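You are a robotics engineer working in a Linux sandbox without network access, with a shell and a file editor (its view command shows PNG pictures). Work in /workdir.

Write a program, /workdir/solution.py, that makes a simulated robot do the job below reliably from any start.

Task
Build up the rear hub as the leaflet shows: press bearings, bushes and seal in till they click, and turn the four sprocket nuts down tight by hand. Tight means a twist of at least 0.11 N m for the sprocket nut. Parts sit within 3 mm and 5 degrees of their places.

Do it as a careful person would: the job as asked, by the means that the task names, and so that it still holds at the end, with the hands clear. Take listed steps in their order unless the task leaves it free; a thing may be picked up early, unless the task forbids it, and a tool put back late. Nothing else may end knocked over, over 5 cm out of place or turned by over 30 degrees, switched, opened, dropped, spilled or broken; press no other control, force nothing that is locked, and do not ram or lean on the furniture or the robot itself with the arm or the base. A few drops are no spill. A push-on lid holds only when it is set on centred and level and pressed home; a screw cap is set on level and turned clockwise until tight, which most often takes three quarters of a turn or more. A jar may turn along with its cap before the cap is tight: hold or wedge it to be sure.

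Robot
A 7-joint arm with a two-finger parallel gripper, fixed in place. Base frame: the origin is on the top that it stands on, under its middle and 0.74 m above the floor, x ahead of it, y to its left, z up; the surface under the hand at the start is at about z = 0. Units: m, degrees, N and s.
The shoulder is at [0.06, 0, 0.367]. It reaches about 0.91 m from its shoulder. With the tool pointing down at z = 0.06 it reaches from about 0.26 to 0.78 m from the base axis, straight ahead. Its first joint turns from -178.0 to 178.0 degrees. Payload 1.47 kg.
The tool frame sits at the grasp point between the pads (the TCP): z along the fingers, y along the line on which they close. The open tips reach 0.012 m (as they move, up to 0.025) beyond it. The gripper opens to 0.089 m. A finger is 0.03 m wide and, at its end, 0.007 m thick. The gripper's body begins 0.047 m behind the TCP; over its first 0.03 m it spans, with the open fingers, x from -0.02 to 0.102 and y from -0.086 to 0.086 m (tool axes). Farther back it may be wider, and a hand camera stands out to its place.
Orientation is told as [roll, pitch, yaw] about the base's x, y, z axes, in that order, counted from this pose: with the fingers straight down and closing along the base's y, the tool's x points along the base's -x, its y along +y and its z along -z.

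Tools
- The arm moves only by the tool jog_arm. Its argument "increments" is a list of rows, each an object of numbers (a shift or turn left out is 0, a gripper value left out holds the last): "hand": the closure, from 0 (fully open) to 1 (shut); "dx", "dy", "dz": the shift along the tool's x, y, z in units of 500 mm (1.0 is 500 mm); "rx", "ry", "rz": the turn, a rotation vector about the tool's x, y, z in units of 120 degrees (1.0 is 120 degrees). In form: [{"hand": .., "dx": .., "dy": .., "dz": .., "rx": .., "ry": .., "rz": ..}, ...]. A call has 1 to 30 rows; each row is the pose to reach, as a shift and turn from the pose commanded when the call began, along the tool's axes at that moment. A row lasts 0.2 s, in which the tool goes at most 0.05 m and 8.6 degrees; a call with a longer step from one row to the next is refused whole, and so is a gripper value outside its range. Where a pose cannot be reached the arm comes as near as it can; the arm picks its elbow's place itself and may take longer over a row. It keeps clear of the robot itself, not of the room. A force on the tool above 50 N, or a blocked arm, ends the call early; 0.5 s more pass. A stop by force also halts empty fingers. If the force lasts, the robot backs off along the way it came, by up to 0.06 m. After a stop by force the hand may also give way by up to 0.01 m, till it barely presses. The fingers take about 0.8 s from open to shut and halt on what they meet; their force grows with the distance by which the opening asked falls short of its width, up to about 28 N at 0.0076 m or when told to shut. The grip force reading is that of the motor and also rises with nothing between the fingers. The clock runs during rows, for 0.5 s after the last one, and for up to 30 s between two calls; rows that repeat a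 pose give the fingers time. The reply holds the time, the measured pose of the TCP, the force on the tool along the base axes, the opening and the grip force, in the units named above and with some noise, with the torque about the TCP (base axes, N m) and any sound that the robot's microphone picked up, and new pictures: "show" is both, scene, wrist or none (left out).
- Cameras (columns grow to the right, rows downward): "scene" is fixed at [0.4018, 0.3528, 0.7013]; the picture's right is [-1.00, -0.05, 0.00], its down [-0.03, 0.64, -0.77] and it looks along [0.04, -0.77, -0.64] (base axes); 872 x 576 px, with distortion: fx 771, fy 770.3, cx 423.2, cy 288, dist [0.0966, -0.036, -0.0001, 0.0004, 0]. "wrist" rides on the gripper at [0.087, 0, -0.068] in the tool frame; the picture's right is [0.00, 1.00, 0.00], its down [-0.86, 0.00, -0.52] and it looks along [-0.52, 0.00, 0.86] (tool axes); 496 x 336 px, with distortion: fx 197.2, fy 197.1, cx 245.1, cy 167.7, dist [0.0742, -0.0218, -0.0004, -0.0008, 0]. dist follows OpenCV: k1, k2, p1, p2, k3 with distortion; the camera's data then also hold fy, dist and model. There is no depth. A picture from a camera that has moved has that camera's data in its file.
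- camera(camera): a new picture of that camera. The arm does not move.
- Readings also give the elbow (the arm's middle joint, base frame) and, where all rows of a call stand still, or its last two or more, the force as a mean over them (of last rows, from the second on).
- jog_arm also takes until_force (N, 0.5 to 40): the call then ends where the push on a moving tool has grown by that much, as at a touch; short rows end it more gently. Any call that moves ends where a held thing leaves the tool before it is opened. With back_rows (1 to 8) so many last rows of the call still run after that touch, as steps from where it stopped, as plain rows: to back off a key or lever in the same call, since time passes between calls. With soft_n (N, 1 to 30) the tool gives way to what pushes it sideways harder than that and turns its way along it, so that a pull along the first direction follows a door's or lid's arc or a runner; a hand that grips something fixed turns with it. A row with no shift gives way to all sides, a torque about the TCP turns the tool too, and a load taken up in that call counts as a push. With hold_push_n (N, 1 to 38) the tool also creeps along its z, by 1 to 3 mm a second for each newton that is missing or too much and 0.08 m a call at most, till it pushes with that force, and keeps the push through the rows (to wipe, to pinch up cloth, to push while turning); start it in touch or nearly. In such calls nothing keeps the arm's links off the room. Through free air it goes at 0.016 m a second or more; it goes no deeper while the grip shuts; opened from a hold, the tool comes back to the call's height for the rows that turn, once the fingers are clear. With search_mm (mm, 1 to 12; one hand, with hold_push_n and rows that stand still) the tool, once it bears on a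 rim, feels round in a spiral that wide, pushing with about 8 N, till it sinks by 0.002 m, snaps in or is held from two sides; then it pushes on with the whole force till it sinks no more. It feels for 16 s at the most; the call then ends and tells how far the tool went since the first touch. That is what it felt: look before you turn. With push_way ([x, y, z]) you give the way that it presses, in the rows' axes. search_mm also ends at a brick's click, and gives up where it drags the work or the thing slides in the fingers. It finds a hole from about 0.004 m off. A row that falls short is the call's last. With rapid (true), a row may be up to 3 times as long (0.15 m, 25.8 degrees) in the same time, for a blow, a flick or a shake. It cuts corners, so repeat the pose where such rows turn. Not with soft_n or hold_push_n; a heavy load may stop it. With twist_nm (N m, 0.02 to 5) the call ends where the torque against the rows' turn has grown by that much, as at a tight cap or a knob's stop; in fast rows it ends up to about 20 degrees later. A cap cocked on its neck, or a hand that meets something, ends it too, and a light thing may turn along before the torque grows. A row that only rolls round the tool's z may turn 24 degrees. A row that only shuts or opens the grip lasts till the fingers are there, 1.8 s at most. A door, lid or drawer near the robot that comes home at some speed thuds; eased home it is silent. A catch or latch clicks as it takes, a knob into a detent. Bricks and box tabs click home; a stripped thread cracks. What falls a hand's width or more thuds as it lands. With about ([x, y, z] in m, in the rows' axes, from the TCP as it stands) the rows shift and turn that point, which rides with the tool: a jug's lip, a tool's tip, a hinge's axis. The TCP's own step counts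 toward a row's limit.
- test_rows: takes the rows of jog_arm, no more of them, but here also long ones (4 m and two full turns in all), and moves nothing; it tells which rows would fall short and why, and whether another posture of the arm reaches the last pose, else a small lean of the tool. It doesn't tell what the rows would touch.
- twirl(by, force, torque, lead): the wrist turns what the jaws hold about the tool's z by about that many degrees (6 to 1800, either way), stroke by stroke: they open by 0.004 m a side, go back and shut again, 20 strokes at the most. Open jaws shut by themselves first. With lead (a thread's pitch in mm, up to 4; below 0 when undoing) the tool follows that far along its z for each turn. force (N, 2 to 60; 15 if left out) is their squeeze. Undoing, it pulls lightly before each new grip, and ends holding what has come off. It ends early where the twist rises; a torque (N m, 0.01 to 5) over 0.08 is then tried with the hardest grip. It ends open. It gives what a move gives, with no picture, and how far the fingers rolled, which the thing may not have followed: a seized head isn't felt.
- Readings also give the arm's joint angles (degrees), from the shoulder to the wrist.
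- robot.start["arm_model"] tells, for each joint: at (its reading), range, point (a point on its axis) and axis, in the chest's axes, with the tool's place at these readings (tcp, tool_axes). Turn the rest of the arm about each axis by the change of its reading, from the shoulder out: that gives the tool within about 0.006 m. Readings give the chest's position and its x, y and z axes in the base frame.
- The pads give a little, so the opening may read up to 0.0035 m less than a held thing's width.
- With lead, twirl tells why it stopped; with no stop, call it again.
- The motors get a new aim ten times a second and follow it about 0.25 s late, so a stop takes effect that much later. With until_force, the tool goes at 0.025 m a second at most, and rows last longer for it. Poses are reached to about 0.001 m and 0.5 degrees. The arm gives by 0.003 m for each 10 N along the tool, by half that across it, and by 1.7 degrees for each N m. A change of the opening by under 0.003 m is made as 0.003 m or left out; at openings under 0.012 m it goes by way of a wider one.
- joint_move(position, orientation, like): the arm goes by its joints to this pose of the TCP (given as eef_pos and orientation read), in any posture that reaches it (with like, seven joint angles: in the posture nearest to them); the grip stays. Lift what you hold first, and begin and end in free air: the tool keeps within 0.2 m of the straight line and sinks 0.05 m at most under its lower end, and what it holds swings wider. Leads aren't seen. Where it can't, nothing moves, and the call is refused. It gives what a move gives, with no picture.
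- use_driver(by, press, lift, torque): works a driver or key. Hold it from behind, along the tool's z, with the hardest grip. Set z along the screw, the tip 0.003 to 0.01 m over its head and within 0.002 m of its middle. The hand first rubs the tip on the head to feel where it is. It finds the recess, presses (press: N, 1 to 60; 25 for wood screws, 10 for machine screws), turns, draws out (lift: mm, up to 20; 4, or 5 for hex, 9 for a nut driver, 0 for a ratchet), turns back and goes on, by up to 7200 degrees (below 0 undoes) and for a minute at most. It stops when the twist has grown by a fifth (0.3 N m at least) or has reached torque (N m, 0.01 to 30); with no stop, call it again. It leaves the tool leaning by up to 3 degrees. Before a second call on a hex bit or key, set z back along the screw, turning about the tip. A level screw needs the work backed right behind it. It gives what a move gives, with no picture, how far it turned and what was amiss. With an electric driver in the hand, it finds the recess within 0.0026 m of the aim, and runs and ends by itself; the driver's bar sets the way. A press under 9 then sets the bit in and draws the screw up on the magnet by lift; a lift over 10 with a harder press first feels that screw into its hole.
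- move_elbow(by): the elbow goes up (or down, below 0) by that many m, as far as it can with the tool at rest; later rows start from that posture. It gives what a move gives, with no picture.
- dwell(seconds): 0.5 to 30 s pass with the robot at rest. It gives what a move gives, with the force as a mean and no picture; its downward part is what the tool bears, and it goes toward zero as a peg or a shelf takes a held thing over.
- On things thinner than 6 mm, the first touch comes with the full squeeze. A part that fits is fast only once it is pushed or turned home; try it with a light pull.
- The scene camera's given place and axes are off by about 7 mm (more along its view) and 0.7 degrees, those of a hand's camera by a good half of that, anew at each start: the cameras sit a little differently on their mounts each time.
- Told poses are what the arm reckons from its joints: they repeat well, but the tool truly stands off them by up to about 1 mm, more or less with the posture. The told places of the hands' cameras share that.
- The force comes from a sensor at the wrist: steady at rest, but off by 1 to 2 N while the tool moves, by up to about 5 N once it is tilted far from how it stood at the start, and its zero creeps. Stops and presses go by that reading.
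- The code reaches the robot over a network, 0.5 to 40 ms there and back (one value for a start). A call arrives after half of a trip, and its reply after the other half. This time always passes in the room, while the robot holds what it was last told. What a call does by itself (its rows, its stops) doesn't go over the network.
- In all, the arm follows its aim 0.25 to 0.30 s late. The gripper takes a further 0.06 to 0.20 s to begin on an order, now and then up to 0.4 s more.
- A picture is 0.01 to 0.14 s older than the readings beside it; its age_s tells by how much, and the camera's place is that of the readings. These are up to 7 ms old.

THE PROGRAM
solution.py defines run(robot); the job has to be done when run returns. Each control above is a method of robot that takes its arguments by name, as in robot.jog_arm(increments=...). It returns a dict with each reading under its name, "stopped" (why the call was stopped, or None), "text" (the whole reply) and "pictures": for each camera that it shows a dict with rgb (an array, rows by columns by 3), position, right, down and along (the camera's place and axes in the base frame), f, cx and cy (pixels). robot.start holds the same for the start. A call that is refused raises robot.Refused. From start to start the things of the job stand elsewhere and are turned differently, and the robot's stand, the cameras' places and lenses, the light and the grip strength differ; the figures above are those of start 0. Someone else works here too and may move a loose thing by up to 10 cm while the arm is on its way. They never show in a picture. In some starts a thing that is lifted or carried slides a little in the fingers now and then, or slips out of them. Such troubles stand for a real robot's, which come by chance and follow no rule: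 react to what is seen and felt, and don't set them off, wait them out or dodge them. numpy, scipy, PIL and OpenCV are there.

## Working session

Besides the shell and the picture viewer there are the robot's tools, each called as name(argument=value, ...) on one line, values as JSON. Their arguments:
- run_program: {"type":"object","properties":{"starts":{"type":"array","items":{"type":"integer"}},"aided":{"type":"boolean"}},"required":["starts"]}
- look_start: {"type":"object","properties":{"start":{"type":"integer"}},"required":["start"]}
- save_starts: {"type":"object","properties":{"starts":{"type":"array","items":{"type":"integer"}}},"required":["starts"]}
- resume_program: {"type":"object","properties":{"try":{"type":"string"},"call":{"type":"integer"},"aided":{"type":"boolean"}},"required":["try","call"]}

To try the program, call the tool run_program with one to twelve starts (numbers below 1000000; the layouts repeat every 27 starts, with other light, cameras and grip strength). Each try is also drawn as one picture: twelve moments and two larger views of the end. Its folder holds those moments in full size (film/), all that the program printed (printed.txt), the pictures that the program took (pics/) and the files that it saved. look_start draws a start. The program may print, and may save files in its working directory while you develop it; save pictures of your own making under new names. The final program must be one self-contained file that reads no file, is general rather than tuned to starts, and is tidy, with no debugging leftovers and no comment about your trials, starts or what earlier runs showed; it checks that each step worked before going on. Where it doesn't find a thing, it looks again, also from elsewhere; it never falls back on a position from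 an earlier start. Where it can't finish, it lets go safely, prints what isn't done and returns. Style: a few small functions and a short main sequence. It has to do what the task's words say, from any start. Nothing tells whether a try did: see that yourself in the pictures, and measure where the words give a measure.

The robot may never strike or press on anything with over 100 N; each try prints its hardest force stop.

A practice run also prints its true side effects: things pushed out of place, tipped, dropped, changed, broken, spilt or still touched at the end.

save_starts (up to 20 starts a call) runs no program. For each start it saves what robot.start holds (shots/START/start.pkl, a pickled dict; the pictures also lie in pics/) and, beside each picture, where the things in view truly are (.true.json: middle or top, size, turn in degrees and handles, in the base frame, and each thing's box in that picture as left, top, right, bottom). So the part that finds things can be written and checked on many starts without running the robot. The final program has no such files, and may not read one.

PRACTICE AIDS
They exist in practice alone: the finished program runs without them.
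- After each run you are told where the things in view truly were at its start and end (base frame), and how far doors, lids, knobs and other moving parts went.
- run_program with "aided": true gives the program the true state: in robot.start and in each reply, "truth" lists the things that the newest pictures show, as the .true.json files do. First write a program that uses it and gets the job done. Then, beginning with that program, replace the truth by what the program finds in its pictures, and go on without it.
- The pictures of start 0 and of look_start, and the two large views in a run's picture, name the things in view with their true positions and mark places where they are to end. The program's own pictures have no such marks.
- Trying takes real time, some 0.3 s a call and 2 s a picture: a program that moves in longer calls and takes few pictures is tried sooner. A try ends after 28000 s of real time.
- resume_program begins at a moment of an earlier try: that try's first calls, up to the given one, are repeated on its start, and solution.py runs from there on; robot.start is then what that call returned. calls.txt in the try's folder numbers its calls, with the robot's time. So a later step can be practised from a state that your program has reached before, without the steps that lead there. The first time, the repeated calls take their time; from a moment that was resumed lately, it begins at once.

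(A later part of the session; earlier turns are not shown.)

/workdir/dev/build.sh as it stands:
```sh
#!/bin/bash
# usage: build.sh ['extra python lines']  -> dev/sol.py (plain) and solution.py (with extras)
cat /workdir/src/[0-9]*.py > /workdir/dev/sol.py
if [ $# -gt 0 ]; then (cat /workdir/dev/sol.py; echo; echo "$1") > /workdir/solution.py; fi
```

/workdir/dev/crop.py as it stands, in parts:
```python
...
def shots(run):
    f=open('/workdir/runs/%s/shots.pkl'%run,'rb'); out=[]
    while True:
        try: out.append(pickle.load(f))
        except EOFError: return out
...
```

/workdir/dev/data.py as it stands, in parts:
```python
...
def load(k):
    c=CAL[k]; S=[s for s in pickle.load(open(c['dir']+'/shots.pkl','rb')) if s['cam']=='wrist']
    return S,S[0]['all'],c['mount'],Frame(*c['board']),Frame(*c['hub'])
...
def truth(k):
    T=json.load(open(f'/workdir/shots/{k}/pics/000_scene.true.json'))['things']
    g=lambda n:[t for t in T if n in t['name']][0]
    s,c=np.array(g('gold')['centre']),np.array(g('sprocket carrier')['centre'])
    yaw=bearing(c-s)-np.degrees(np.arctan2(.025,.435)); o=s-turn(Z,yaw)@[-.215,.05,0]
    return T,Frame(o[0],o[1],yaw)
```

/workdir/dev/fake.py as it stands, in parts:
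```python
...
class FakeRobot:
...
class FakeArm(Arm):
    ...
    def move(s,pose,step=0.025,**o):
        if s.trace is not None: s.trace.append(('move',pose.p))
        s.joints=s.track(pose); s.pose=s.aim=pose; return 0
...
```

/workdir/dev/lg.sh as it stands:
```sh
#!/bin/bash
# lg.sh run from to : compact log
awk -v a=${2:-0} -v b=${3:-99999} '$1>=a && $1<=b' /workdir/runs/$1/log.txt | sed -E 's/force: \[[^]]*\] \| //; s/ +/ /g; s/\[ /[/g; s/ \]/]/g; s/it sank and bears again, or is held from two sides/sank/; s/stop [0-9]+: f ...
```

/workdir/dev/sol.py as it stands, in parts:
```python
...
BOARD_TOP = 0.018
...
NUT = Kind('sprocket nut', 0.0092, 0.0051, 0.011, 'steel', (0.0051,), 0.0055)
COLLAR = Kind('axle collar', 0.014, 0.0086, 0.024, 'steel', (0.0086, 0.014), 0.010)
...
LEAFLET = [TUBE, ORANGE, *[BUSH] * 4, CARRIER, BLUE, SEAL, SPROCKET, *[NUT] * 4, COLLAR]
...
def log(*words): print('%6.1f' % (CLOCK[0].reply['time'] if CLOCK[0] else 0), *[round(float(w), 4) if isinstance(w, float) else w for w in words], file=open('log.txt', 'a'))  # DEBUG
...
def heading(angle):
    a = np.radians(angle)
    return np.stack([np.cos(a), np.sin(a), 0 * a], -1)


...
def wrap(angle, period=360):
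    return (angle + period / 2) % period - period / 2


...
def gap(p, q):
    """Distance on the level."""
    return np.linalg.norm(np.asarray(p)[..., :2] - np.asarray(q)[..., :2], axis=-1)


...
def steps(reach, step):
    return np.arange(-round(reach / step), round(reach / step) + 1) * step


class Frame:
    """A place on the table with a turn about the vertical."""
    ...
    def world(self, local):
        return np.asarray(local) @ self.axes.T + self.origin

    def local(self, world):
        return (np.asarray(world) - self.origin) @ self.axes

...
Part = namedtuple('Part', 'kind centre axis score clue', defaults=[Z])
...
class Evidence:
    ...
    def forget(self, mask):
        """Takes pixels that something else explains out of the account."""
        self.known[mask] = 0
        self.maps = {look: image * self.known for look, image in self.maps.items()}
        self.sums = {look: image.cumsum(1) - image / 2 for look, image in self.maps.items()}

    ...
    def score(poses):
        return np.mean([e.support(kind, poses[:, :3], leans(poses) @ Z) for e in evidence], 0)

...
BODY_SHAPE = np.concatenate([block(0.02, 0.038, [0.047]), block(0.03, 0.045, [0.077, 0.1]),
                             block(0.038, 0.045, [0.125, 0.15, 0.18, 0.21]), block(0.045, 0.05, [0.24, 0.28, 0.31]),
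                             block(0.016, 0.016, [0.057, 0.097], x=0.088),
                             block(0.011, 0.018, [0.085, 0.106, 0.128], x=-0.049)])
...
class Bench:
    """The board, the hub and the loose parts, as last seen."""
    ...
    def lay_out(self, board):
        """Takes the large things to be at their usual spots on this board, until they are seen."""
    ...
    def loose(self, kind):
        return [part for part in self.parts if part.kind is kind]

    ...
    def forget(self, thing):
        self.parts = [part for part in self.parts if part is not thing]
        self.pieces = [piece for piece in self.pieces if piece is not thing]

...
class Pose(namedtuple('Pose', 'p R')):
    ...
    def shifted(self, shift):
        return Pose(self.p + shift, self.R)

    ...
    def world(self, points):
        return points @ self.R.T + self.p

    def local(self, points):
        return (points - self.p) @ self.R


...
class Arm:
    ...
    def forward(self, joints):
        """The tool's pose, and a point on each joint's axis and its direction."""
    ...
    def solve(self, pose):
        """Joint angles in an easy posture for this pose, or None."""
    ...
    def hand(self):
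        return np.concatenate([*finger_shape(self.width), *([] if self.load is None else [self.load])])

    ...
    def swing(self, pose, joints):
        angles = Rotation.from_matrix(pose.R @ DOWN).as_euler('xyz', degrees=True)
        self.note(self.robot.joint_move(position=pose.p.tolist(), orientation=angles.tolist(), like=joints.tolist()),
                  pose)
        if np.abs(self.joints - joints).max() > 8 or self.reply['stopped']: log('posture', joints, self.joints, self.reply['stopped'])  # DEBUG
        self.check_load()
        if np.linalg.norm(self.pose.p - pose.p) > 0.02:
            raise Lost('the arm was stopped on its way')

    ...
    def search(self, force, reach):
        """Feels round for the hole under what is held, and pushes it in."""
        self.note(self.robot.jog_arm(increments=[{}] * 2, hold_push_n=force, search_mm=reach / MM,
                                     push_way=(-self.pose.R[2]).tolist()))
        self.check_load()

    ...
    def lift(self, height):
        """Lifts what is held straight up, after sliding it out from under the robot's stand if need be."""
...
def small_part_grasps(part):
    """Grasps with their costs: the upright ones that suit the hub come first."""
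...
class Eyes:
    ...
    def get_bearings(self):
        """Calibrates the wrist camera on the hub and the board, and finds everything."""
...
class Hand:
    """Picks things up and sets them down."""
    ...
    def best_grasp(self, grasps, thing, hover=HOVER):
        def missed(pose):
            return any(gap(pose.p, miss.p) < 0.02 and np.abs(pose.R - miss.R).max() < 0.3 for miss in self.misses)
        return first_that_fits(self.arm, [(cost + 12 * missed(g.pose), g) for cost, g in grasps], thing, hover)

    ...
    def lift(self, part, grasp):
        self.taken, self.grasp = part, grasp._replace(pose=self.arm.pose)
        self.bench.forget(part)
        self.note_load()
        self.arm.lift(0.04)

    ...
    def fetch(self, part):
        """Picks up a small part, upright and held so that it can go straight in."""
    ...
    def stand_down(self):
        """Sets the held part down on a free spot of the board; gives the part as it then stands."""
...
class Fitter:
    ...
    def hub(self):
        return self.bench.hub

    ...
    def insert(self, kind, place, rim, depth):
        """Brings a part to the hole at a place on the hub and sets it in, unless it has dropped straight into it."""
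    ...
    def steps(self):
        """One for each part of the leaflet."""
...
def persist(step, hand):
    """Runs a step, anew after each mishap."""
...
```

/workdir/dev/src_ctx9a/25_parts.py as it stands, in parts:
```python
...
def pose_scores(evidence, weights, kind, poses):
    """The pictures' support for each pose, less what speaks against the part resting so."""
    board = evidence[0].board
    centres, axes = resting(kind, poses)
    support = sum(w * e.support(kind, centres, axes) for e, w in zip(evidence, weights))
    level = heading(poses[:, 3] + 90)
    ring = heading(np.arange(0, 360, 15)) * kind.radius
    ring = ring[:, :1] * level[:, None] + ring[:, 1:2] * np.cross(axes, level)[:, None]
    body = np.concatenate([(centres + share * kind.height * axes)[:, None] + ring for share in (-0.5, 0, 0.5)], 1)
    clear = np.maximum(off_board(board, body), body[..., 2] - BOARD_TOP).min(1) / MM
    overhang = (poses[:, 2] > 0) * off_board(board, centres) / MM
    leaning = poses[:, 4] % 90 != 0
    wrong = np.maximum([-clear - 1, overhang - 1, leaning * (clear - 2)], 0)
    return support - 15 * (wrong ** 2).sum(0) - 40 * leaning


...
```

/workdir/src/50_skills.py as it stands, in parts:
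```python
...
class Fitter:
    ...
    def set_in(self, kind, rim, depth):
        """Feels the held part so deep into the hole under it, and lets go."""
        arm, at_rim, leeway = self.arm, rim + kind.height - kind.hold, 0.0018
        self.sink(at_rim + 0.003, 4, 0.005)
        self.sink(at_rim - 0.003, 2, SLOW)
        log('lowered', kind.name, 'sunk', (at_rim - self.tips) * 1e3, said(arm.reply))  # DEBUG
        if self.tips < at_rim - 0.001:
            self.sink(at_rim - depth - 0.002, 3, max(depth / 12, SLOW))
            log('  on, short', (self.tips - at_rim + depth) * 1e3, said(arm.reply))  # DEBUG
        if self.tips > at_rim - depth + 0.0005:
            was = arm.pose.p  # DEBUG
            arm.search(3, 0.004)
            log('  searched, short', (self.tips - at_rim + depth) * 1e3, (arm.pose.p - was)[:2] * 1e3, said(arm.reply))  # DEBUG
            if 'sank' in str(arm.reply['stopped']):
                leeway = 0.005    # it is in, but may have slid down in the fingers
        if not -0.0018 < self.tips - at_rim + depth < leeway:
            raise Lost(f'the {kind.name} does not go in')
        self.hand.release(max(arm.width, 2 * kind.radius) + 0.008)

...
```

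```bash
cd /workdir; f() { grep -v "nut \[.*score [0-9.]*$\|collar \[.*score [0-9.]*$\|bearing \[.*score [0-9.]*$\|seal \[.*score [0-9.]*$\|bush \[.*score [0-9.]*$\|HEARD"; }; W=190 dev/lg.sh 035_start107 955 1225 | f; cat > dev/st_set.py <<'EOF'
import glob,re,sys,collections
D=collections.defaultdict(list)
for f in sorted(sum((glob.glob('/workdir/runs/%s_*/log.txt'%r) for r in sys.argv[1:]),[])):
    L=open(f).read().split('\n')
    for i,l in enumerate(L):
        m=re.search(r'lowered (.*) sunk (\S+)',l)
        if m:
            e=dict(s=float(m[2]),f=f.split('/')[3])
            for l2 in L[i+1:i+4]:
                if 'lowered' in l2: break
                m2=re.search(r'on, short (\S+)',l2); m3=re.search(r'searched, short (\S+) \[\s*(\S+)\s+(\S+)\s*\]',l2)
                if m2: e['on']=float(m2[1])
                if m3: e['se']=(float(m3[1]),(float(m3[2])**2+float(m3[3])**2)**.5,'S' if 'sank' in l2 else '')
                if 'AGAIN' in l2: e['bad']=1
            D[m[1]].append(e)
import numpy as np
for k,E in D.items():
    on=np.array([e['on'] for e in E if 'on' in e and 'se' not in e]); print(k,len(E),'no search: on',np.percentile(on,[0,10,50,90,100]).round(1))
    print('   ',' '.join('%.1f/%s>%.1f(%.0f)%s%s'%(e['s'],'%.1f'%e['on'] if 'on' in e else '-',*e['se'],'!'*e.get('bad',0)) for e in E if 'se' in e))
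EOF
python dev/st_set.py 028 030 034 035
```

```text
 957.2 confirm rear hub 0.7257 [-0.2472 -0.0529 0.0472] yaw 4.8112 [true ar hub off [-0.7 -1. -56.] tilt 0 yaw -176.0]
 962.1 lowered sprocket nut sunk -0.1757 F
 967.4 searched, short 0.277 [0.1 0.3] went: [-0.0002, 0.0003, -0.0032] | stop 2: sank
 970.3 regrip 0.1209 0.0263 force: [0.8, 0.0, 1.0]
1019.5 twirl 0.1193 [-0.5 0.9] [0.9, 0.3, 1.0] fingers rolled: 760.0 | strokes: 6
1021.5 regrip 0.1213 0.0259 force: [0.8, 0.1, 0.8]
1070.7 twirl 0.1189 [-0.3 0.2] [0.6, -0.6, 2.0] fingers rolled: 760.0 | strokes: 6
1072.6 regrip 0.1212 0.0263 force: [0.6, 0.4, 1.0]
1119.3 twirl 0.1196 [-0.1 0.] [0.5, 0.1, 1.1] fingers rolled: 609.0 | strokes: 6 | stopped: the twist at the wrist rose to the torque asked for
1121.0 regrip 0.1217 0.0263 force: [0.5, 0.3, 1.0]
1132.4 twirl 0.1215 [-0.1 0.1] [0.6, 0.0, 1.1] fingers rolled: 1.0 | strokes: 2 | stopped: the twist at the wrist rose to the torque asked for
1141.9 touch off 1.0678 F
1142.7 == 13 sprocket nut call 420
1142.7 grasp [-0.012 0. 0.022] facing 105.0 tilt 60.0 0.0314 -30
1155.3 refit 1 sprocket nut [0.3385 -0.228 0.0055] tilt 180 to -180 score 1.31 [-0.8 -0.5 0.] [true et nut off [-0.5 -1. -0.5] tilt 180 yaw 146.0]
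1159.9 closed w 0.0169 27.3 [1.0, 0.1, 1.7]
1163.3 refused it found no way there; nothing moved [0.5022 -0.1205 0.12] [-15.2563 38.2288 -0.0018 97.8668 -0.0186 73.9065 -0.0261]
1164.2 refused it found no way there; nothing moved [0.5022 -0.1205 0.16] [-15.2562 34.1162 -0.0016 97.3056 -0.018 78.5802 -0.0278]
1172.5 stood down sprocket nut [0.4813 -0.1146 0.0272] tilt 90 to 165 score 1.00 early -0.0005 w 0.0169
1180.2 refit 2 sprocket nut [0.4816 -0.1097 0.0272] tilt 90 to 164 score 0.66 [0.3 5. -0.] [true et nut off [0.6 0.3 0.2] tilt 90 yaw 74.0]
1180.2 grasp [-0.006 -0. 0.025] facing -1.668 tilt 50.0 0.0314 -20
1187.7 refit 1 sprocket nut [0.4826 -0.1103 0.0235] tilt 0 to 0 score 0.86 [1.1 -0.6 -3.7] [true et nut off [1.6 -0.3 -3.5] tilt 90 yaw 74.0]
1187.7 refit 3 sprocket nut [0.4817 -0.1097 0.0272] tilt 90 to 164 score 0.67 [-1. 0.6 3.7] [true et nut off [0.7 0.3 0.2] tilt 90 yaw 74.0]
1193.0 closed w 0.0194 28.4 [0.9, 0.1, 1.7]
1202.0 stood down sprocket nut [0.4813 -0.1146 0.0235] tilt 0 to 180 score 1.00 early -0.0019 w 0.0194
1204.7 grasp [0. 0. 0.025] facing 0.0 tilt 0.0 0.0314 None
1208.1 refit 1 sprocket nut [0.4797 -0.1151 0.0235] tilt 0 to 0 score 0.96 [-1.6 -0.5 0.] [true et nut off [-0.3 -0.1 -0.5] tilt 0 yaw 104.0]
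1212.8 closed w 0.0194 28.1 [1.1, 0.1, 1.5]
1219.2 confirm rear hub 0.8232 [6.0268 9.1764 1.6575] yaw 6.4687 [true ar hub off [0.4 0.2 -56.] tilt 0 yaw -174.0]
1224.4 lowered sprocket nut sunk -0.681 F
spacer tube 46 no search: on [-0.2  0.   0.2  0.4  0.5]
    
orange bearing 47 no search: on [-0.   0.1  0.3  0.5  1.2]
    0.5/->0.4(1)S 1.8/1.6>0.4(2) 1.6/1.8>0.4(1)S 0.5/->0.9(1)S 1.5/1.6>0.4(1)S 1.6/1.8>0.5(1)S 1.8/1.5>0.4(0)S 1.7/2.1>0.4(1)S 2.1/1.3>0.4(0)S -0.1/->0.4(1)S 2.0/1.5>0.3(1)S 1.7/0.5>0.0(0)S 1.6/1.4>0.5(1) 1.3/0.5>0.5(0)S
drive bush 181 no search: on [-0.1  0.1  0.3  0.5  0.7]
    2.1/6.7>0.1(1)S 1.7/7.8>0.4(1)S 1.8/2.1>0.6(2) 1.9/8.0>0.4(1)S 1.6/8.3>0.7(0)S 1.3/7.8>0.2(2)S 1.3/7.7>0.4(1)S 2.3/7.2>0.1(1)S 2.4/7.6>0.4(2)S 1.5/8.4>0.3(1)S 2.3/7.6>0.2(1)S 1.9/7.6>0.6(3) 2.1/6.5>0.4(2)S 1.8/7.2>0.3(1)S 1.2/8.3>0.6(0)S 1.3/8.7>0.5(0)S 2.0/7.1>-0.1(1)S 1.9/2.6>0.3(1)S 1.8/5.0>0.2(2)S 2.1/7.2>0.1(2) 2.1/7.4>0.3(0)S 2.8/7.1>0.3(0)S 2.4/3.0>0.3(0) 1.5/5.8>0.2(1)S 1.4/8.4>0.5(1)S 2.0/7.7>0.5(1) 1.7/7.3>0.5(2)S 0.2/->0.3(0)S 2.5/7.5>0.2(1)S 2.6/6.5>0.2(1)S 1.8/7.0>0.4(1)S 2.5/4.9>0.3(1)S 1.3/3.0>0.2(1)S 0.5/->-0.0(0)S 1.1/6.0>-0.1(1)S 0.5/->0.2(1)S 1.8/3.7>0.4(0) 0.9/->0.1(0)S 1.3/8.6>0.5(1)S 1.7/3.5>0.4(0)S 2.2/4.0>0.4(2)S 2.1/7.9>0.2(1)S 0.7/->0.4(0)S 0.3/->0.5(2)S 2.4/3.4>0.5(2) 2.5/7.4>0.1(2) 2.0/7.9>-0.0(1)S
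blue bearing 44 no search: on [-1.  -0.9 -0.7  0.3  1.2]
    2.0/2.2>-0.5(1)S 2.6/1.3>-0.7(1)S 1.4/1.8>-0.9(1)S 2.9/0.7>-0.7(1)S 2.4/1.3>-0.6(2)S 1.1/2.6>-0.7(2)S 0.8/->-0.4(1)S 2.5/0.5>-0.8(1)S 2.5/1.3>-0.8(1)S
dust seal 43 no search: on [-0.9 -0.8 -0.7 -0.1  0.6]
    1.5/1.4>-0.9(4)S 1.8/0.7>-0.7(1)S 1.5/1.3>-0.8(2)S 1.0/->-0.9(3)S 1.1/0.9>-0.9(1) 1.4/0.5>-0.4(1)S 0.9/->-0.6(2)S
sprocket nut 167 no search: on [-1.1 -0.8 -0.1  0.4  1.3]
    0.2/->-0.1(1)S 0.1/->-0.2(1)S 0.6/->-0.0(1)S 0.7/->-0.1(1)S 0.4/->-0.0(1)S 0.6/->3.3(0)S! -8.2/->11.9(0)! -7.2/->10.8(1)! -8.3/->12.1(1)! -8.7/->12.3(1)! -8.7/->12.6(1)! 0.8/->-0.7(1)S 0.7/->-0.4(1)S -0.2/->-0.0(1)S 0.8/->0.4(2)S 0.5/->-0.5(2)S 1.2/2.6>2.7(1)S 3.2/0.6>0.6(0)S 3.0/0.7>0.7(0)S 2.9/0.9>0.9(0)S 2.9/0.9>0.9(0)S -1.4/->2.1(1)S -0.4/->1.0(1)S -0.5/->1.0(2)S 2.9/0.9>0.9(1)S -0.2/->0.6(1)S -0.3/->1.4(2)S 2.3/1.5>1.5(0)S 1.0/2.8>-1.2(2)S 0.6/->-0.4(1)S 1.1/0.7>1.0(1) 0.0/->0.4(0)S 2.0/0.9>0.4(2) -0.4/->1.1(1)S 2.5/1.3>1.3(0)S 3.1/0.7>0.6(0)S 0.5/->0.1(1)S 2.8/0.9>0.6(2)S 0.0/->0.6(1)S -0.3/->-0.1(2)S -0.2/->0.3(0)S -0.7/->0.7(1)S 0.9/->-0.3(1)S 0.6/->-0.0(1)S 0.9/->-0.3(1)S 0.8/->-0.3(1)S -1.7/->2.2(1)S 3.0/0.7>4.8(5)! 0.9/->-0.1(1)S 2.9/0.9>0.5(1)S
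axle collar 41 no search: on [-0.5 -0.2  0.3  0.4  1.3]
    0.9/->0.7(1)S 0.6/->0.4(1)S 0.7/->0.5(2)S 1.4/6.4>-0.1(1)S 1.0/7.0>0.6(2)S 0.9/->0.2(1)S 0.2/->-0.0(2)S 1.2/3.9>0.7(1) 1.4/1.6>1.6(1) 1.0/->0.3(2)S 0.2/->1.6(2)S 0.5/->1.1(1)S 1.2/6.7>0.6(1)S -1.3/->2.5(1)S 1.1/6.5>0.4(0)S 0.4/->0.1(1)S 1.3/2.3>-0.2(1)S 2.2/5.3>-0.2(2)S -0.6/->0.9(2)S -0.1/->1.3(1)S 1.0/4.9>2.9(2)! 0.1/->0.6(1)S 0.0/->1.2(1)S 2.0/0.5>0.5(1)S 2.3/5.5>-0.4(0)S 1.0/0.8>3.2(3)! 1.3/6.7>0.2(1)S
```

```bash
cd /workdir/dev; cat crop.py | head -30; python - <<'EOF'
from crop import *
S=shots('035_start107')
for s in S:
    if s['time']>950:
        h=[t for t in s['truth'] if 'rear hub' in t['name']]
        print(round(s['time'],1), np.round(s['p'],3), np.round(s['R'][:,2],2), np.round(s['R'][:,0],2), h and (h[0]['centre'],h[0]['yaw']))
EOF
awk '$2>1140 && $2<1222' ../runs/035_start107/calls.txt | tr '\n' ';' | sed 's/joint_move/JM/g; s/jog_arm/jog/g; s/ s / /g'
```

```text
import sys,pickle,numpy as np,cv2
sys.path.insert(0,'/workdir/dev')
from sol import *
def shots(run):
    f=open('/workdir/runs/%s/shots.pkl'%run,'rb'); out=[]
    while True:
        try: out.append(pickle.load(f))
        except EOFError: return out
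def crops(run,name,maxd=0.2,size=28,zoom=7):
    out=[]
    for s in shots(run):
        v=View(s)
        for t in s['truth']:
            if name in t['name']:
                c=np.array(t['centre']); d=np.linalg.norm(c-v.place); px=v.project(c)
                x,y=int(px.real),int(px.imag)
                if d<maxd and size<x<496-size and size<y<336-size and c[2]<0.05:
                    im=cv2.resize(np.uint8(s['rgb'])[y-size:y+size,x-size:x+size],None,fx=zoom*.6,fy=zoom*.6,interpolation=cv2.INTER_CUBIC)
                    im=np.uint8(255*(im/255)**0.6)
                    cv2.putText(im,'%.0fs t%s y%s'%(s['time'],t['tilt'],t['yaw']),(2,14),0,0.5,(255,255,0),1)
                    out.append(im)
    return out
def sheet(ims,path,n=6):
    ims=ims+[np.zeros_like(ims[0])]*(-len(ims)%n)
    cv2.imwrite(path,np.vstack([np.hstack(ims[i:i+n]) for i in range(0,len(ims),n)])[...,::-1])
if __name__=='__main__':
    sheet(crops(sys.argv[1],sys.argv[2],float(sys.argv[3]))[:24],'/workdir/dev/o.png')
957.2 [0.558 0.033 0.189] [-0.  0. -1.] [1.   0.07 0.  ] ([0.593, 0.036, 0.056], -176.0)
1155.3 [ 0.312 -0.287  0.057] [ 0.36  0.79 -0.5 ] [0.2  0.45 0.87] ([0.593, 0.036, 0.056], -176.0)
1177.1 [ 0.486 -0.11   0.113] [ 0.  0. -1.] [0.71 0.7  0.  ] ([0.593, 0.036, 0.056], -176.0)
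1180.2 [ 0.483 -0.121  0.114] [ 0.  0. -1.] [ 0.26 -0.97  0.  ] ([0.593, 0.036, 0.056], -176.0)
1187.7 [ 0.422 -0.093  0.086] [ 0.73 -0.22 -0.64] [ 0.62 -0.18  0.77] ([0.593, 0.036, 0.056], -176.0)
1208.1 [ 0.481 -0.114  0.109] [ 0.  0. -1.] [ 0.97 -0.26  0.  ] ([0.598, 0.044, 0.056], -174.0)
1219.2 [0.557 0.033 0.188] [ 0. -0. -1.] [1.   0.06 0.  ] ([0.598, 0.044, 0.056], -174.0)
1418.0 [ 0.387 -0.164  0.117] [-0.  0. -1.] [ 0.9  -0.44 -0.  ] ([0.598, 0.044, 0.056], -174.0)
1427.6 [0.564 0.041 0.189] [-0.  0. -1.] [1.   0.08 0.  ] ([0.598, 0.044, 0.056], -174.0)
419 1141.9 jog;420 1142.7 jog;421 1149.2 jog;422 1150.3 JM;423 1154.0 JM;424 1155.3 JM;425 1155.3 camera;426 1158.5 jog;427 1159.9 jog;428 1161.5 jog;429 1163.3 JM;430 1164.2 JM;431 1165.2 JM;432 1169.4 JM;433 1170.5 JM;434 1172.5 jog;435 1173.6 jog;436 1175.1 jog;437 1177.1 JM;438 1177.1 camera;439 1180.2 JM;440 1180.2 camera;441 1182.4 jog;442 1183.7 JM;443 1186.5 JM;444 1187.7 JM;445 1187.8 camera;446 1191.7 jog;447 1193.0 jog;448 1194.6 jog;449 1195.8 JM;450 1199.0 JM;451 1200.0 JM;452 1202.0 jog;453 1203.4 jog;454 1204.7 jog;455 1206.7 jog;456 1208.1 JM;457 1208.1 camera;458 1211.5 jog;459 1212.8 jog;460 1214.5 jog;461 1215.7 JM;462 1217.6 JM;463 1219.2 JM;464 1219.2 camera;465 1220.6 jog;
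```

```bash
cd /workdir/dev; cat fake.py | head -50; cat > t_107.py <<'EOF'
from fake import *
import pickle
T,B=truth(26); b=Bench(B); arm=FakeArm(FakeRobot(26),b)
mount,sag,cl,snd,board,pieces,parts=pickle.load(open('/workdir/runs/035_start107/state13.pkl','rb')); b.lay_out(Frame(*board))
for p,(there,pose,p.outline,p.bulk,p.middle) in zip((b.hub,b.carrier,b.sprocket),pieces): p.frame=Frame(*pose); there or b.forget(p)
b.parts=[Part(LEAFLET[p[0]],*p[1:]) for p in parts][:0]
nut=Part(NUT,np.array([.4817,-.1097,.0272]),heading(164),1); b.parts.append(nut)
h=Hand(arm,None); g=h.best_grasp(small_part_grasps(nut),nut)
arm.width=g.width; arm.pose=arm.aim=g.pose; arm.joints=arm.solve(g.pose); arm.reply=dict(arm.reply,finger_force=28,stopped=None)
h.lift(nut,g)
sw=arm.swing
def swing(pose,joints):
    best=(9,)
    for s,q in enumerate(np.linspace(arm.joints,joints,30)):
        P,piv,_=arm.forward(q); pts=np.r_[P.world(BODY_SHAPE),P.world(arm.hand())]
        d=np.maximum(gap(pts,b.hub.top)-.077,pts[:,2]-.116); i=d.argmin()
        if d[i]<best[0]: best=(d[i].round(3),s,P.local(pts[i]).round(3))
    print(pose.p.round(3),pose.R[:,2].round(2),pose.R[:,0].round(2),joints.round(),best); sw(pose,joints)
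arm.swing=swing
arm.feel=lambda p,f,s=0:(arm.move(p.shifted(.008*Z)),0.008)[1]
print(arm.joints.round()); p=h.stand_down()
EOF
python t_107.py
```

```text
from data import *
import sol
sol.log=lambda *a: None
class FakeRobot:
    class Refused(Exception): pass
    def __init__(s,k): s.start=pickle.load(open('/workdir/shots/%d/start.pkl'%k,'rb'))
class FakeArm(Arm):
    trace=None
    def track(s,pose):
        j=s.joints.copy()
        for _ in range(40):
            now,piv,ax=s.forward(j); e=np.r_[pose.p-now.p,0.3*Rotation.from_matrix(pose.R@now.R.T).as_rotvec()]
            if e@e<1e-8: break
            J=np.r_[np.cross(ax,now.p-piv).T,0.3*ax.T]; j=np.clip(j+np.degrees(J.T@np.linalg.solve(J@J.T+1e-4*np.eye(6),e)),*s.limits.T)
        return j
    def swing(s,pose,joints):
        if s.trace is not None: s.trace.append(('swing',pose.p,s.joints,joints))
        s.pose=s.aim=pose; s.joints=joints
    def move(s,pose,step=0.025,**o):
        if s.trace is not None: s.trace.append(('move',pose.p))
        s.joints=s.track(pose); s.pose=s.aim=pose; return 0
    def grip(s,w): s.load=None; s.width=max(w,0)
[-13.  43.  -0. 159.   2. -72.   1.]
[ 0.467 -0.105  0.16 ] [ 0.74 -0.21 -0.64] [ 0.62 -0.18  0.77] [-14.  25.   1. 166.   3. -61.   0.] (np.float64(0.072), 10, array([ 0.017, -0.051, -0.03 ]))
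[ 0.495 -0.118  0.16 ] [-0.33  0.09 -0.94] [ 0.91 -0.25 -0.34] [-15.  25.   0. 111.  -0.  64.  -0.] (np.float64(0.038), 14, array([ 0.017, -0.051, -0.03 ]))
[ 0.495 -0.118  0.073] [-0.33  0.09 -0.94] [ 0.91 -0.25 -0.34] [-15.  35.   0. 112.  -0.  53.  -0.] (np.float64(0.047), 11, array([ 0.017, -0.051, -0.045]))
```

```bash
cd /workdir/dev; cat > tr9.py <<'EOF'
QUICK=True
def TRIAL(f):
    arm,eyes,hand,bench=f.arm,f.eyes,f.hand,f.bench
    eyes.get_bearings(); S=f.steps()
    for i in (6,9):
        kind=LEAFLET[i]; bench.to_fit.remove(kind); bench.to_fit.insert(0,kind); persist(S[i],hand); del bench.to_fit[0]
    bench.parts=[p for p in bench.parts if gap(p.centre,[.4813,-.1146])>0.1]
    bench.free_spots=lambda r: np.array([[.4813,-.1146,BOARD_TOP]])
    note=arm.note; n=[0]
    def note2(reply,aim=None):
        note(reply,aim); r=arm.robot.camera(camera='scene'); h=[t for t in r['truth'] if 'rear hub' in t['name']]; n[0]+=1
        log(n[0],arm.pose.p,arm.pose.R[:,2].round(2),arm.joints,reply['force'],h and (h[0]['centre'],h[0]['yaw']))
    arm.note=note2
    hand.fetch(min(bench.loose(NUT),key=lambda p:gap(p.centre,[.339,-.227])))
EOF
./build.sh "$(cat tr9.py)"
```

```text
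(no output)
```

run_program(starts=[107], aided=true)

```text
start 107: the program ran to its end; ended at 208 s after 153 calls; force stops 0; side effects: hub nut is still touched; picture: runs/036_start107/film.png
truly, at the start (base frame, m): rear hub middle [0.593, 0.036, 0.056], turned -176.0 degrees; dark spacer tube middle [0.442, -0.147, 0.043], turned 107.0 degrees; sprocket carrier middle [0.762, 0.035, 0.043], turned 0.0 degrees; short axle collar middle [0.387, -0.163, 0.03], turned -81.0 degrees; gold chain sprocket middle [0.327, 0.011, 0.035], turned 0.0 degrees; orange wheel bearing middle [0.635, -0.087, 0.024], turned 148.0 degrees; rubber drive bush middle [0.623, -0.196, 0.028], turned -88.0 degrees; rubber drive bush middle [0.696, -0.157, 0.028], turned 0.0 degrees; rubber drive bush middle [0.756, -0.19, 0.028], turned -127.0 degrees; rubber drive bush middle [0.858, -0.186, 0.028], turned 22.0 degrees; blue carrier bearing middle [0.741, -0.09, 0.025], turned 0.0 degrees; brown dust seal middle [0.842, -0.09, 0.022], turned -51.0 degrees; sprocket nut middle [0.266, -0.151, 0.024], turned 0.0 degrees; sprocket nut middle [0.339, -0.227, 0.006], turned 146.0 degrees; sprocket nut middle [0.398, -0.209, 0.006], turned -119.0 degrees; sprocket nut middle [0.446, -0.213, 0.006], turned -147.0 degrees
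truly, at the end (base frame, m): rear hub middle [0.593, 0.036, 0.056], turned -176.0 degrees; dark spacer tube middle [0.443, -0.146, 0.043], turned 103.0 degrees; sprocket carrier middle [0.593, 0.035, 0.102], turned 5.0 degrees; short axle collar middle [0.387, -0.163, 0.03], turned -81.0 degrees; gold chain sprocket middle [0.593, 0.035, 0.11], turned -85.0 degrees; orange wheel bearing middle [0.635, -0.087, 0.024], turned 148.0 degrees; rubber drive bush middle [0.623, -0.196, 0.028], turned -88.0 degrees; rubber drive bush middle [0.696, -0.157, 0.028], turned 0.0 degrees; rubber drive bush middle [0.756, -0.19, 0.028], turned -127.0 degrees; rubber drive bush middle [0.858, -0.186, 0.028], turned 22.0 degrees; blue carrier bearing middle [0.741, -0.09, 0.025], turned 0.0 degrees; brown dust seal middle [0.842, -0.09, 0.022], turned -51.0 degrees; sprocket nut middle [0.266, -0.151, 0.024], turned 0.0 degrees; sprocket nut middle [0.481, -0.115, 0.072], turned 105.0 degrees; sprocket nut middle [0.398, -0.209, 0.006], turned -119.0 degrees; sprocket nut middle [0.446, -0.213, 0.006], turned -147.0 degrees
```

```bash
cd /workdir; W=200 dev/lg.sh 036_start107 125 | tail -42 | cut -c1-185
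```

```text
 154.1 closed w 0.0173 27.4 [-0.2, 0.2, 0.8]
 155.7 7 [0.3334 -0.2402 0.0756] [0.35 0.79 -0.5] [-70.2 41.6 5.1 117. 39.6 73.3 -161.1] [-0.1, 0.3, 0.2] ([0.593, 0.036, 0.056], -176.0)
 157.3 8 [0.3334 -0.2405 0.1202] [0.36 0.79 -0.5] [-68.6 34.6 3.1 119.4 40.1 77.7 -159.2] [-0.3, 0.2, 0.3] ([0.593, 0.036, 0.056], -176.0)
 157.3 refused it found no way there; nothing moved [0.502 -0.1211 0.12] [-15.3125 38.2223 -0.0041 97.8782 -0.0496 73.9016 -0.0719]
 158.3 9 [0.3334 -0.2403 0.1605] [0.36 0.79 -0.5] [-68.9 28.6 3. 120.8 39.6 81.5 -156.4] [-0.3, 0.2, 0.3] ([0.593, 0.036, 0.056], -176.0)
 158.3 refused it found no way there; nothing moved [0.502 -0.1211 0.16] [-15.3121 34.1094 -0.0039 97.3171 -0.0484 78.5756 -0.0759]
 159.2 10 [0.3336 -0.2399 0.2003] [0.36 0.79 -0.5] [-69.1 23. 2.9 121.5 39.2 85.5 -153.6] [0.0, 0.2, 0.4] ([0.593, 0.036, 0.056], -176.0)
 163.5 11 [0.5021 -0.1209 0.1998] [-0.48 0.13 -0.87] [-14.6 30.7 -0.8 95.7 0.3 83.7 -0.2] [-0.2, 0.1, 0.0] ([0.593, 0.036, 0.056], -176.0)
 164.6 12 [0.5017 -0.121 0.0724] [-0.48 0.13 -0.87] [-14.6 43.8 -0.9 97.4 0.7 68.9 -0.4] [-0.5, 0.1, 0.4] ([0.593, 0.036, 0.056], -176.0)
 166.6 13 [0.5026 -0.1213 0.0463] [-0.48 0.13 -0.87] [-14.6 47.1 -0.9 96.5 0.7 66.3 -0.5] [-0.1, 0.0, 1.2] ([0.593, 0.036, 0.056], -176.0)
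 166.6 stood down sprocket nut [0.4813 -0.1146 0.0272] tilt 90 to 165 score 1.00 early -0.0008 w 0.0173
 167.8 14 [0.5025 -0.1213 0.0463] [-0.48 0.13 -0.87] [-14.6 47.1 -0.9 96.5 0.7 66.3 -0.5] [-0.1, 0.3, 0.3] ([0.593, 0.036, 0.056], -176.0)
 169.2 15 [0.5213 -0.1257 0.0808] [-0.48 0.13 -0.87] [-14.5 45.9 -1. 91.6 0.7 72.4 -0.4] [0.0, 0.2, 0.0] ([0.593, 0.036, 0.056], -176.0)
 171.2 16 [0.4858 -0.1106 0.1135] [0. -0. -1.] [-14.8 17.7 0.2 135.4 0. 26.7 -59.3] [-0.2, -0.1, 0.4] ([0.593, 0.036, 0.056], -176.0)
 174.3 17 [0.4833 -0.1202 0.1129] [0. -0. -1.] [-13.7 17.8 -2. 135.2 1.1 26.8 58.5] [-0.2, 0.2, 0.1] ([0.593, 0.036, 0.056], -176.0)
 174.3 refit 2 sprocket nut [0.4818 -0.1119 0.0272] tilt 90 to 165 score 0.65 [0.5 2.7 0.] [true et nut off [-0.2 0.1 0.2] tilt 90 yaw 75.0]
 174.3 grasp [-0.006 -0. 0.0235] facing -0.1465 tilt 50.0 0.0314 -20
 176.3 18 [0.4833 -0.1204 0.1139] [0. -0. -1.] [-13.7 17.7 -2. 135.3 1.1 27. 58.4] [0.2, 0.3, 0.0] ([0.593, 0.036, 0.056], -176.0)
 177.6 19 [0.4829 -0.1204 0.1605] [0. -0. -1.] [-13.3 10.5 -2.5 135. 0.6 34.3 58.8] [0.0, 0.1, 0.1] ([0.593, 0.036, 0.056], -176.0)
 180.3 20 [0.4241 -0.096 0.1602] [0.74 -0.19 -0.65] [-12.9 24.8 -1.9 173.1 -0.4 -67.7 0.9] [0.2, -0.1, 0.1] ([0.593, 0.036, 0.056], -176.0)
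 181.6 21 [0.4242 -0.0961 0.0859] [0.74 -0.19 -0.64] [-14.4 49.4 -0.3 162.9 0. -82.2 0.5] [0.3, 0.1, 0.5] ([0.593, 0.036, 0.056], -176.0)
 181.6 refit 1 sprocket nut [0.4806 -0.1109 0.0272] tilt 90 to 166 score 0.87 [-1.2 1. 0.] [true et nut off [-1.4 1.1 0.2] tilt 90 yaw 75.0]
 181.6 refit 3 sprocket nut [0.4818 -0.1116 0.0272] tilt 90 to 164 score 0.67 [1.2 -0.8 0.] [true et nut off [-0.2 0.4 0.2] tilt 90 yaw 75.0]
 185.3 22 [0.4682 -0.1081 0.0469] [0.74 -0.19 -0.65] [-14.4 55.8 -0.4 151.3 -0.1 -76.9 0.5] [0.2, 0.3, 0.4] ([0.593, 0.036, 0.056], -176.0)
 186.7 23 [0.4682 -0.1083 0.0469] [0.74 -0.2 -0.65] [-14.4 55.8 -0.4 151.3 -0.1 -76.9 0.5] [0.3, 0.7, 0.5] ([0.593, 0.036, 0.056], -176.0)
 186.7 closed w 0.0194 27.4 [0.3, 0.7, 0.5]
 188.3 24 [0.4679 -0.1079 0.0958] [0.74 -0.2 -0.65] [-14.2 43.4 -0.6 158.4 -0.2 -71.6 0.5] [0.3, -0.1, 0.5] ([0.593, 0.036, 0.056], -176.0)
 189.6 25 [0.4677 -0.1079 0.1602] [0.74 -0.19 -0.64] [-14. 24.4 -0.8 165.9 -0.2 -60.1 0.5] [0.2, 0.4, 0.3] ([0.593, 0.036, 0.056], -176.0)
 192.8 26 [0.4948 -0.1184 0.1599] [-0.33 0.09 -0.94] [-15.2 24.7 0. 111.4 0. 63.8 -0.1] [0.0, 0.3, 0.2] ([0.593, 0.036, 0.056], -176.0)
 193.7 27 [0.4947 -0.1183 0.0718] [-0.33 0.09 -0.94] [-15.1 35.3 -0.2 111.9 0.2 52.7 -0.2] [-0.2, 0.3, -0.1] ([0.593, 0.036, 0.056], -176.0)
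 195.8 28 [0.4954 -0.1183 0.0461] [-0.33 0.09 -0.94] [-15. 39. -0.2 111. 0.3 49.9 -0.2] [0.4, 0.2, 1.0] ([0.593, 0.036, 0.056], -176.0)
 195.8 stood down sprocket nut [0.4813 -0.1146 0.0235] tilt 0 to 180 score 1.00 early -0.0005 w 0.0194
 197.2 29 [0.4944 -0.118 0.0461] [-0.33 0.09 -0.94] [-15. 38.9 -0.2 111.2 0.3 49.8 -0.2] [0.3, 0.2, 0.3] ([0.593, 0.036, 0.056], -176.0)
 198.6 30 [0.5067 -0.1216 0.0844] [-0.33 0.09 -0.94] [-15. 35.4 -0.3 109. 0.3 55.4 -0.3] [0.3, 0.1, 0.1] ([0.593, 0.036, 0.056], -176.0)
 198.6 grasp [0. 0. 0.025] facing 0.0 tilt 0.0 0.0314 None
 200.4 31 [0.5063 -0.1217 0.0839] [-0.33 0.09 -0.94] [-15. 35.5 -0.3 108.9 0.3 55.5 -0.3] [0.1, 0.3, 0.1] ([0.593, 0.036, 0.056], -176.0)
 201.8 32 [0.4806 -0.1143 0.1086] [0. 0. -1.] [-14.7 17.9 -0.4 136.1 0.3 25.9 -0.2] [0.1, 0.2, 0.6] ([0.593, 0.036, 0.056], -176.0)
 201.8 refit 1 sprocket nut [0.4819 -0.1152 0.0235] tilt 0 to 0 score 0.93 [0.6 -0.6 0.] [true et nut off [-0.1 -0.2 -0.5] tilt 0 yaw 105.0]
 205.4 33 [0.482 -0.1149 0.0486] [0. 0. -1.] [-14.8 28.5 -0.3 134.3 0.6 17.2 -0.5] [0.1, 0.3, 0.5] ([0.593, 0.036, 0.056], -176.0)
 206.8 34 [0.482 -0.1151 0.0489] [0. 0. -1.] [-14.9 28.4 -0.3 134.3 0.6 17.2 -0.5] [0.1, 0.4, 1.0] ([0.593, 0.036, 0.056], -176.0)
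 206.8 closed w 0.0194 27.6 [0.1, 0.4, 1.0]
 208.3 35 [0.4815 -0.1148 0.0975] [0. 0. -1.] [-14.6 19.9 -0.6 135.7 0.5 24.4 -0.4] [0.0, 0.1, 0.0] ([0.593, 0.036, 0.056], -176.0)
```

```bash
cd /workdir; W=150 dev/lg.sh 035_start107 480 520 | grep -v "collar\|posture\|refused"; echo; grep -H "confirm rear\|locate rear" runs/03[045]_*/log.txt runs/028_*/log.txt | sed -E 's/\[ +/[/g' | awk '{x=substr($7,2)+0; y=$8+0; if (x*x+y*y>4) print $1,$2,$3,$6,x,y}' | sed 's/runs.//; s/.log.txt//'
```

```text
 482.5 touch off 0.4 F
 483.2 == 10 sprocket nut call 291
 483.2 grasp [-0.006 -0. 0.0205] facing -60.0 tilt 0.0 0.0314 0
 489.9 refit 1 sprocket nut [0.4468 -0.2131 0.0055] tilt 0 to 0 score 1.26 [0.2 0.6 0.] [true et nut off [0.8 -0.1 -0.5] tilt 0 yaw -147.0]
 493.5 missed short 0.0092
 495.6 AGAIN the fingers missed the sprocket nut
 506.2 sprocket nut [0.472 -0.2301 0.0055] tilt 0 to 0 score 1.72
 506.2 sprocket nut [0.3981 -0.2097 0.0055] tilt 0 to 0 score 1.38
 506.2 sprocket nut [0.3393 -0.2274 0.0055] tilt 180 to -180 score 1.65
 506.2 sprocket nut [0.2663 -0.151 0.0235] tilt 0 to 0 score 0.84
 506.2 grasp [0. 0. 0.025] facing 15.0 tilt 0.0 0.0314 None
 513.3 refit 1 sprocket nut [0.4712 -0.2297 0.0055] tilt 0 to 0 score 0.96 [-0.8 0.3 0.] [true et nut off [0.2 -0.7 -0.5] tilt 0 yaw -139.0]
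 518.1 closed w 0.0194 27.8 [0.2, 0.3, 0.8]

035_start100:1403.0 confirm rear [-0.2446 0.148 -8.4846
035_start101:1688.3 confirm rear [0.3666 0.4956 -4.4933
035_start102:1439.7 confirm rear [-0.2646 0.2315 7.486
035_start103:1356.6 confirm rear [-0.0304 0.0991 4.515
035_start104:1450.1 confirm rear [0.4731 0.1301 -4.5996
035_start107:1427.6 confirm rear [-0.3789 0.5807 -7.7115
035_start108: 244.7 confirm 0.7571 -0.4091 2.1479
035_start108:1462.2 confirm rear [0.3401 0.1982 7.4375
035_start109:1419.7 confirm rear [-0.2555 0.7214 -13.2318
035_start110:1426.9 confirm rear [0.1982 0.4537 4.5347
```

```bash
cd /workdir; python - <<'EOF'
import glob,re
for f in sorted(glob.glob('runs/03[045]_*/log.txt')+glob.glob('runs/028_*/log.txt')):
    t=open(f).read(); m=re.search(r'calibrated \[.*?\] \[\s*\S+\s+\S+\s+(\S+?)\s*\]',t)
    yaw=float(m[1]); out=[]
    for m in re.finditer(r'refit ([23]) (\w+ \w+) \[.*?\] tilt (\d+) to (\S+) score.*?true.*?tilt (\d+)',t):
        if int(m[5])%90 and int(m[3])%90: out.append('%s:%s/%s,%+.0f'%(m[2].split()[1],m[3],m[5],(float(m[4])-yaw+45)%90-45))
        elif int(m[5])%90 or int(m[3])%90: out.append('%s:%s/%s!'%(m[2].split()[1],m[3],m[5]))
    if out: print(f.split('/')[1],int(f.split('start')[1].split('/')[0])%27,' '.join(out))
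EOF
```

```text
028_start0 0 seal:32/33,+1 seal:32/33,+1
028_start11 11 seal:36/39,-1 seal:35/39,-1
028_start13 13 seal:26/32,-1 seal:27/32,-2
028_start5 5 seal:34/39,+7 seal:34/39,+7
030_start28 1 seal:39/43,-2 seal:39/43,-2
030_start33 6 bush:25/25,-11 seal:25/30,-3 seal:25/30,+0
030_start45 18 seal:44/45,+1 seal:44/45,+1 seal:43/45,+1 seal:45/45,-0
034_start33 6 bush:24/25,-19 seal:25/31,+3 seal:25/31,+3
034_start45 18 seal:49/45,-0 seal:45/45,+1
034_start5 5 seal:30/39,-0 seal:29/39,+4
034_start56 2 bush:26/31,-27 bush:35/31,-24
035_start108 0 seal:33/33,+1 seal:33/33,+1
035_start109 1 seal:33/43,-7 seal:33/43,+2 seal:40/43,-3
035_start110 2 bush:31/31,-27 bush:29/31,-25
```

```bash
cd /workdir; python - <<'EOF'
def sub(f, a, b):
    s = open('src/' + f).read()
    assert s.count(a) == 1, (f, a, s.count(a))
    open('src/' + f, 'w').write(s.replace(a, b))
sub('50_skills.py', "if self.tips > at_rim - depth + 0.0005:", "if self.tips > at_rim - depth + (0.0012 if kind in (NUT, COLLAR) else 0.0005):")
sub('25_parts.py', '''    wrong = np.maximum([-clear - 1, overhang - 1, leaning * (clear - 2)], 0)
''', '''    askew = (kind.height < kind.radius) * np.abs(wrap(poses[:, 3] - board.yaw, 90)) / 12
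    wrong = np.maximum([-clear - 1, overhang - 1, leaning * (clear - 2), leaning * askew], 0)
''')
EOF
cd dev; ./build.sh 'QUICK=True'
```

```text
(no output)
```

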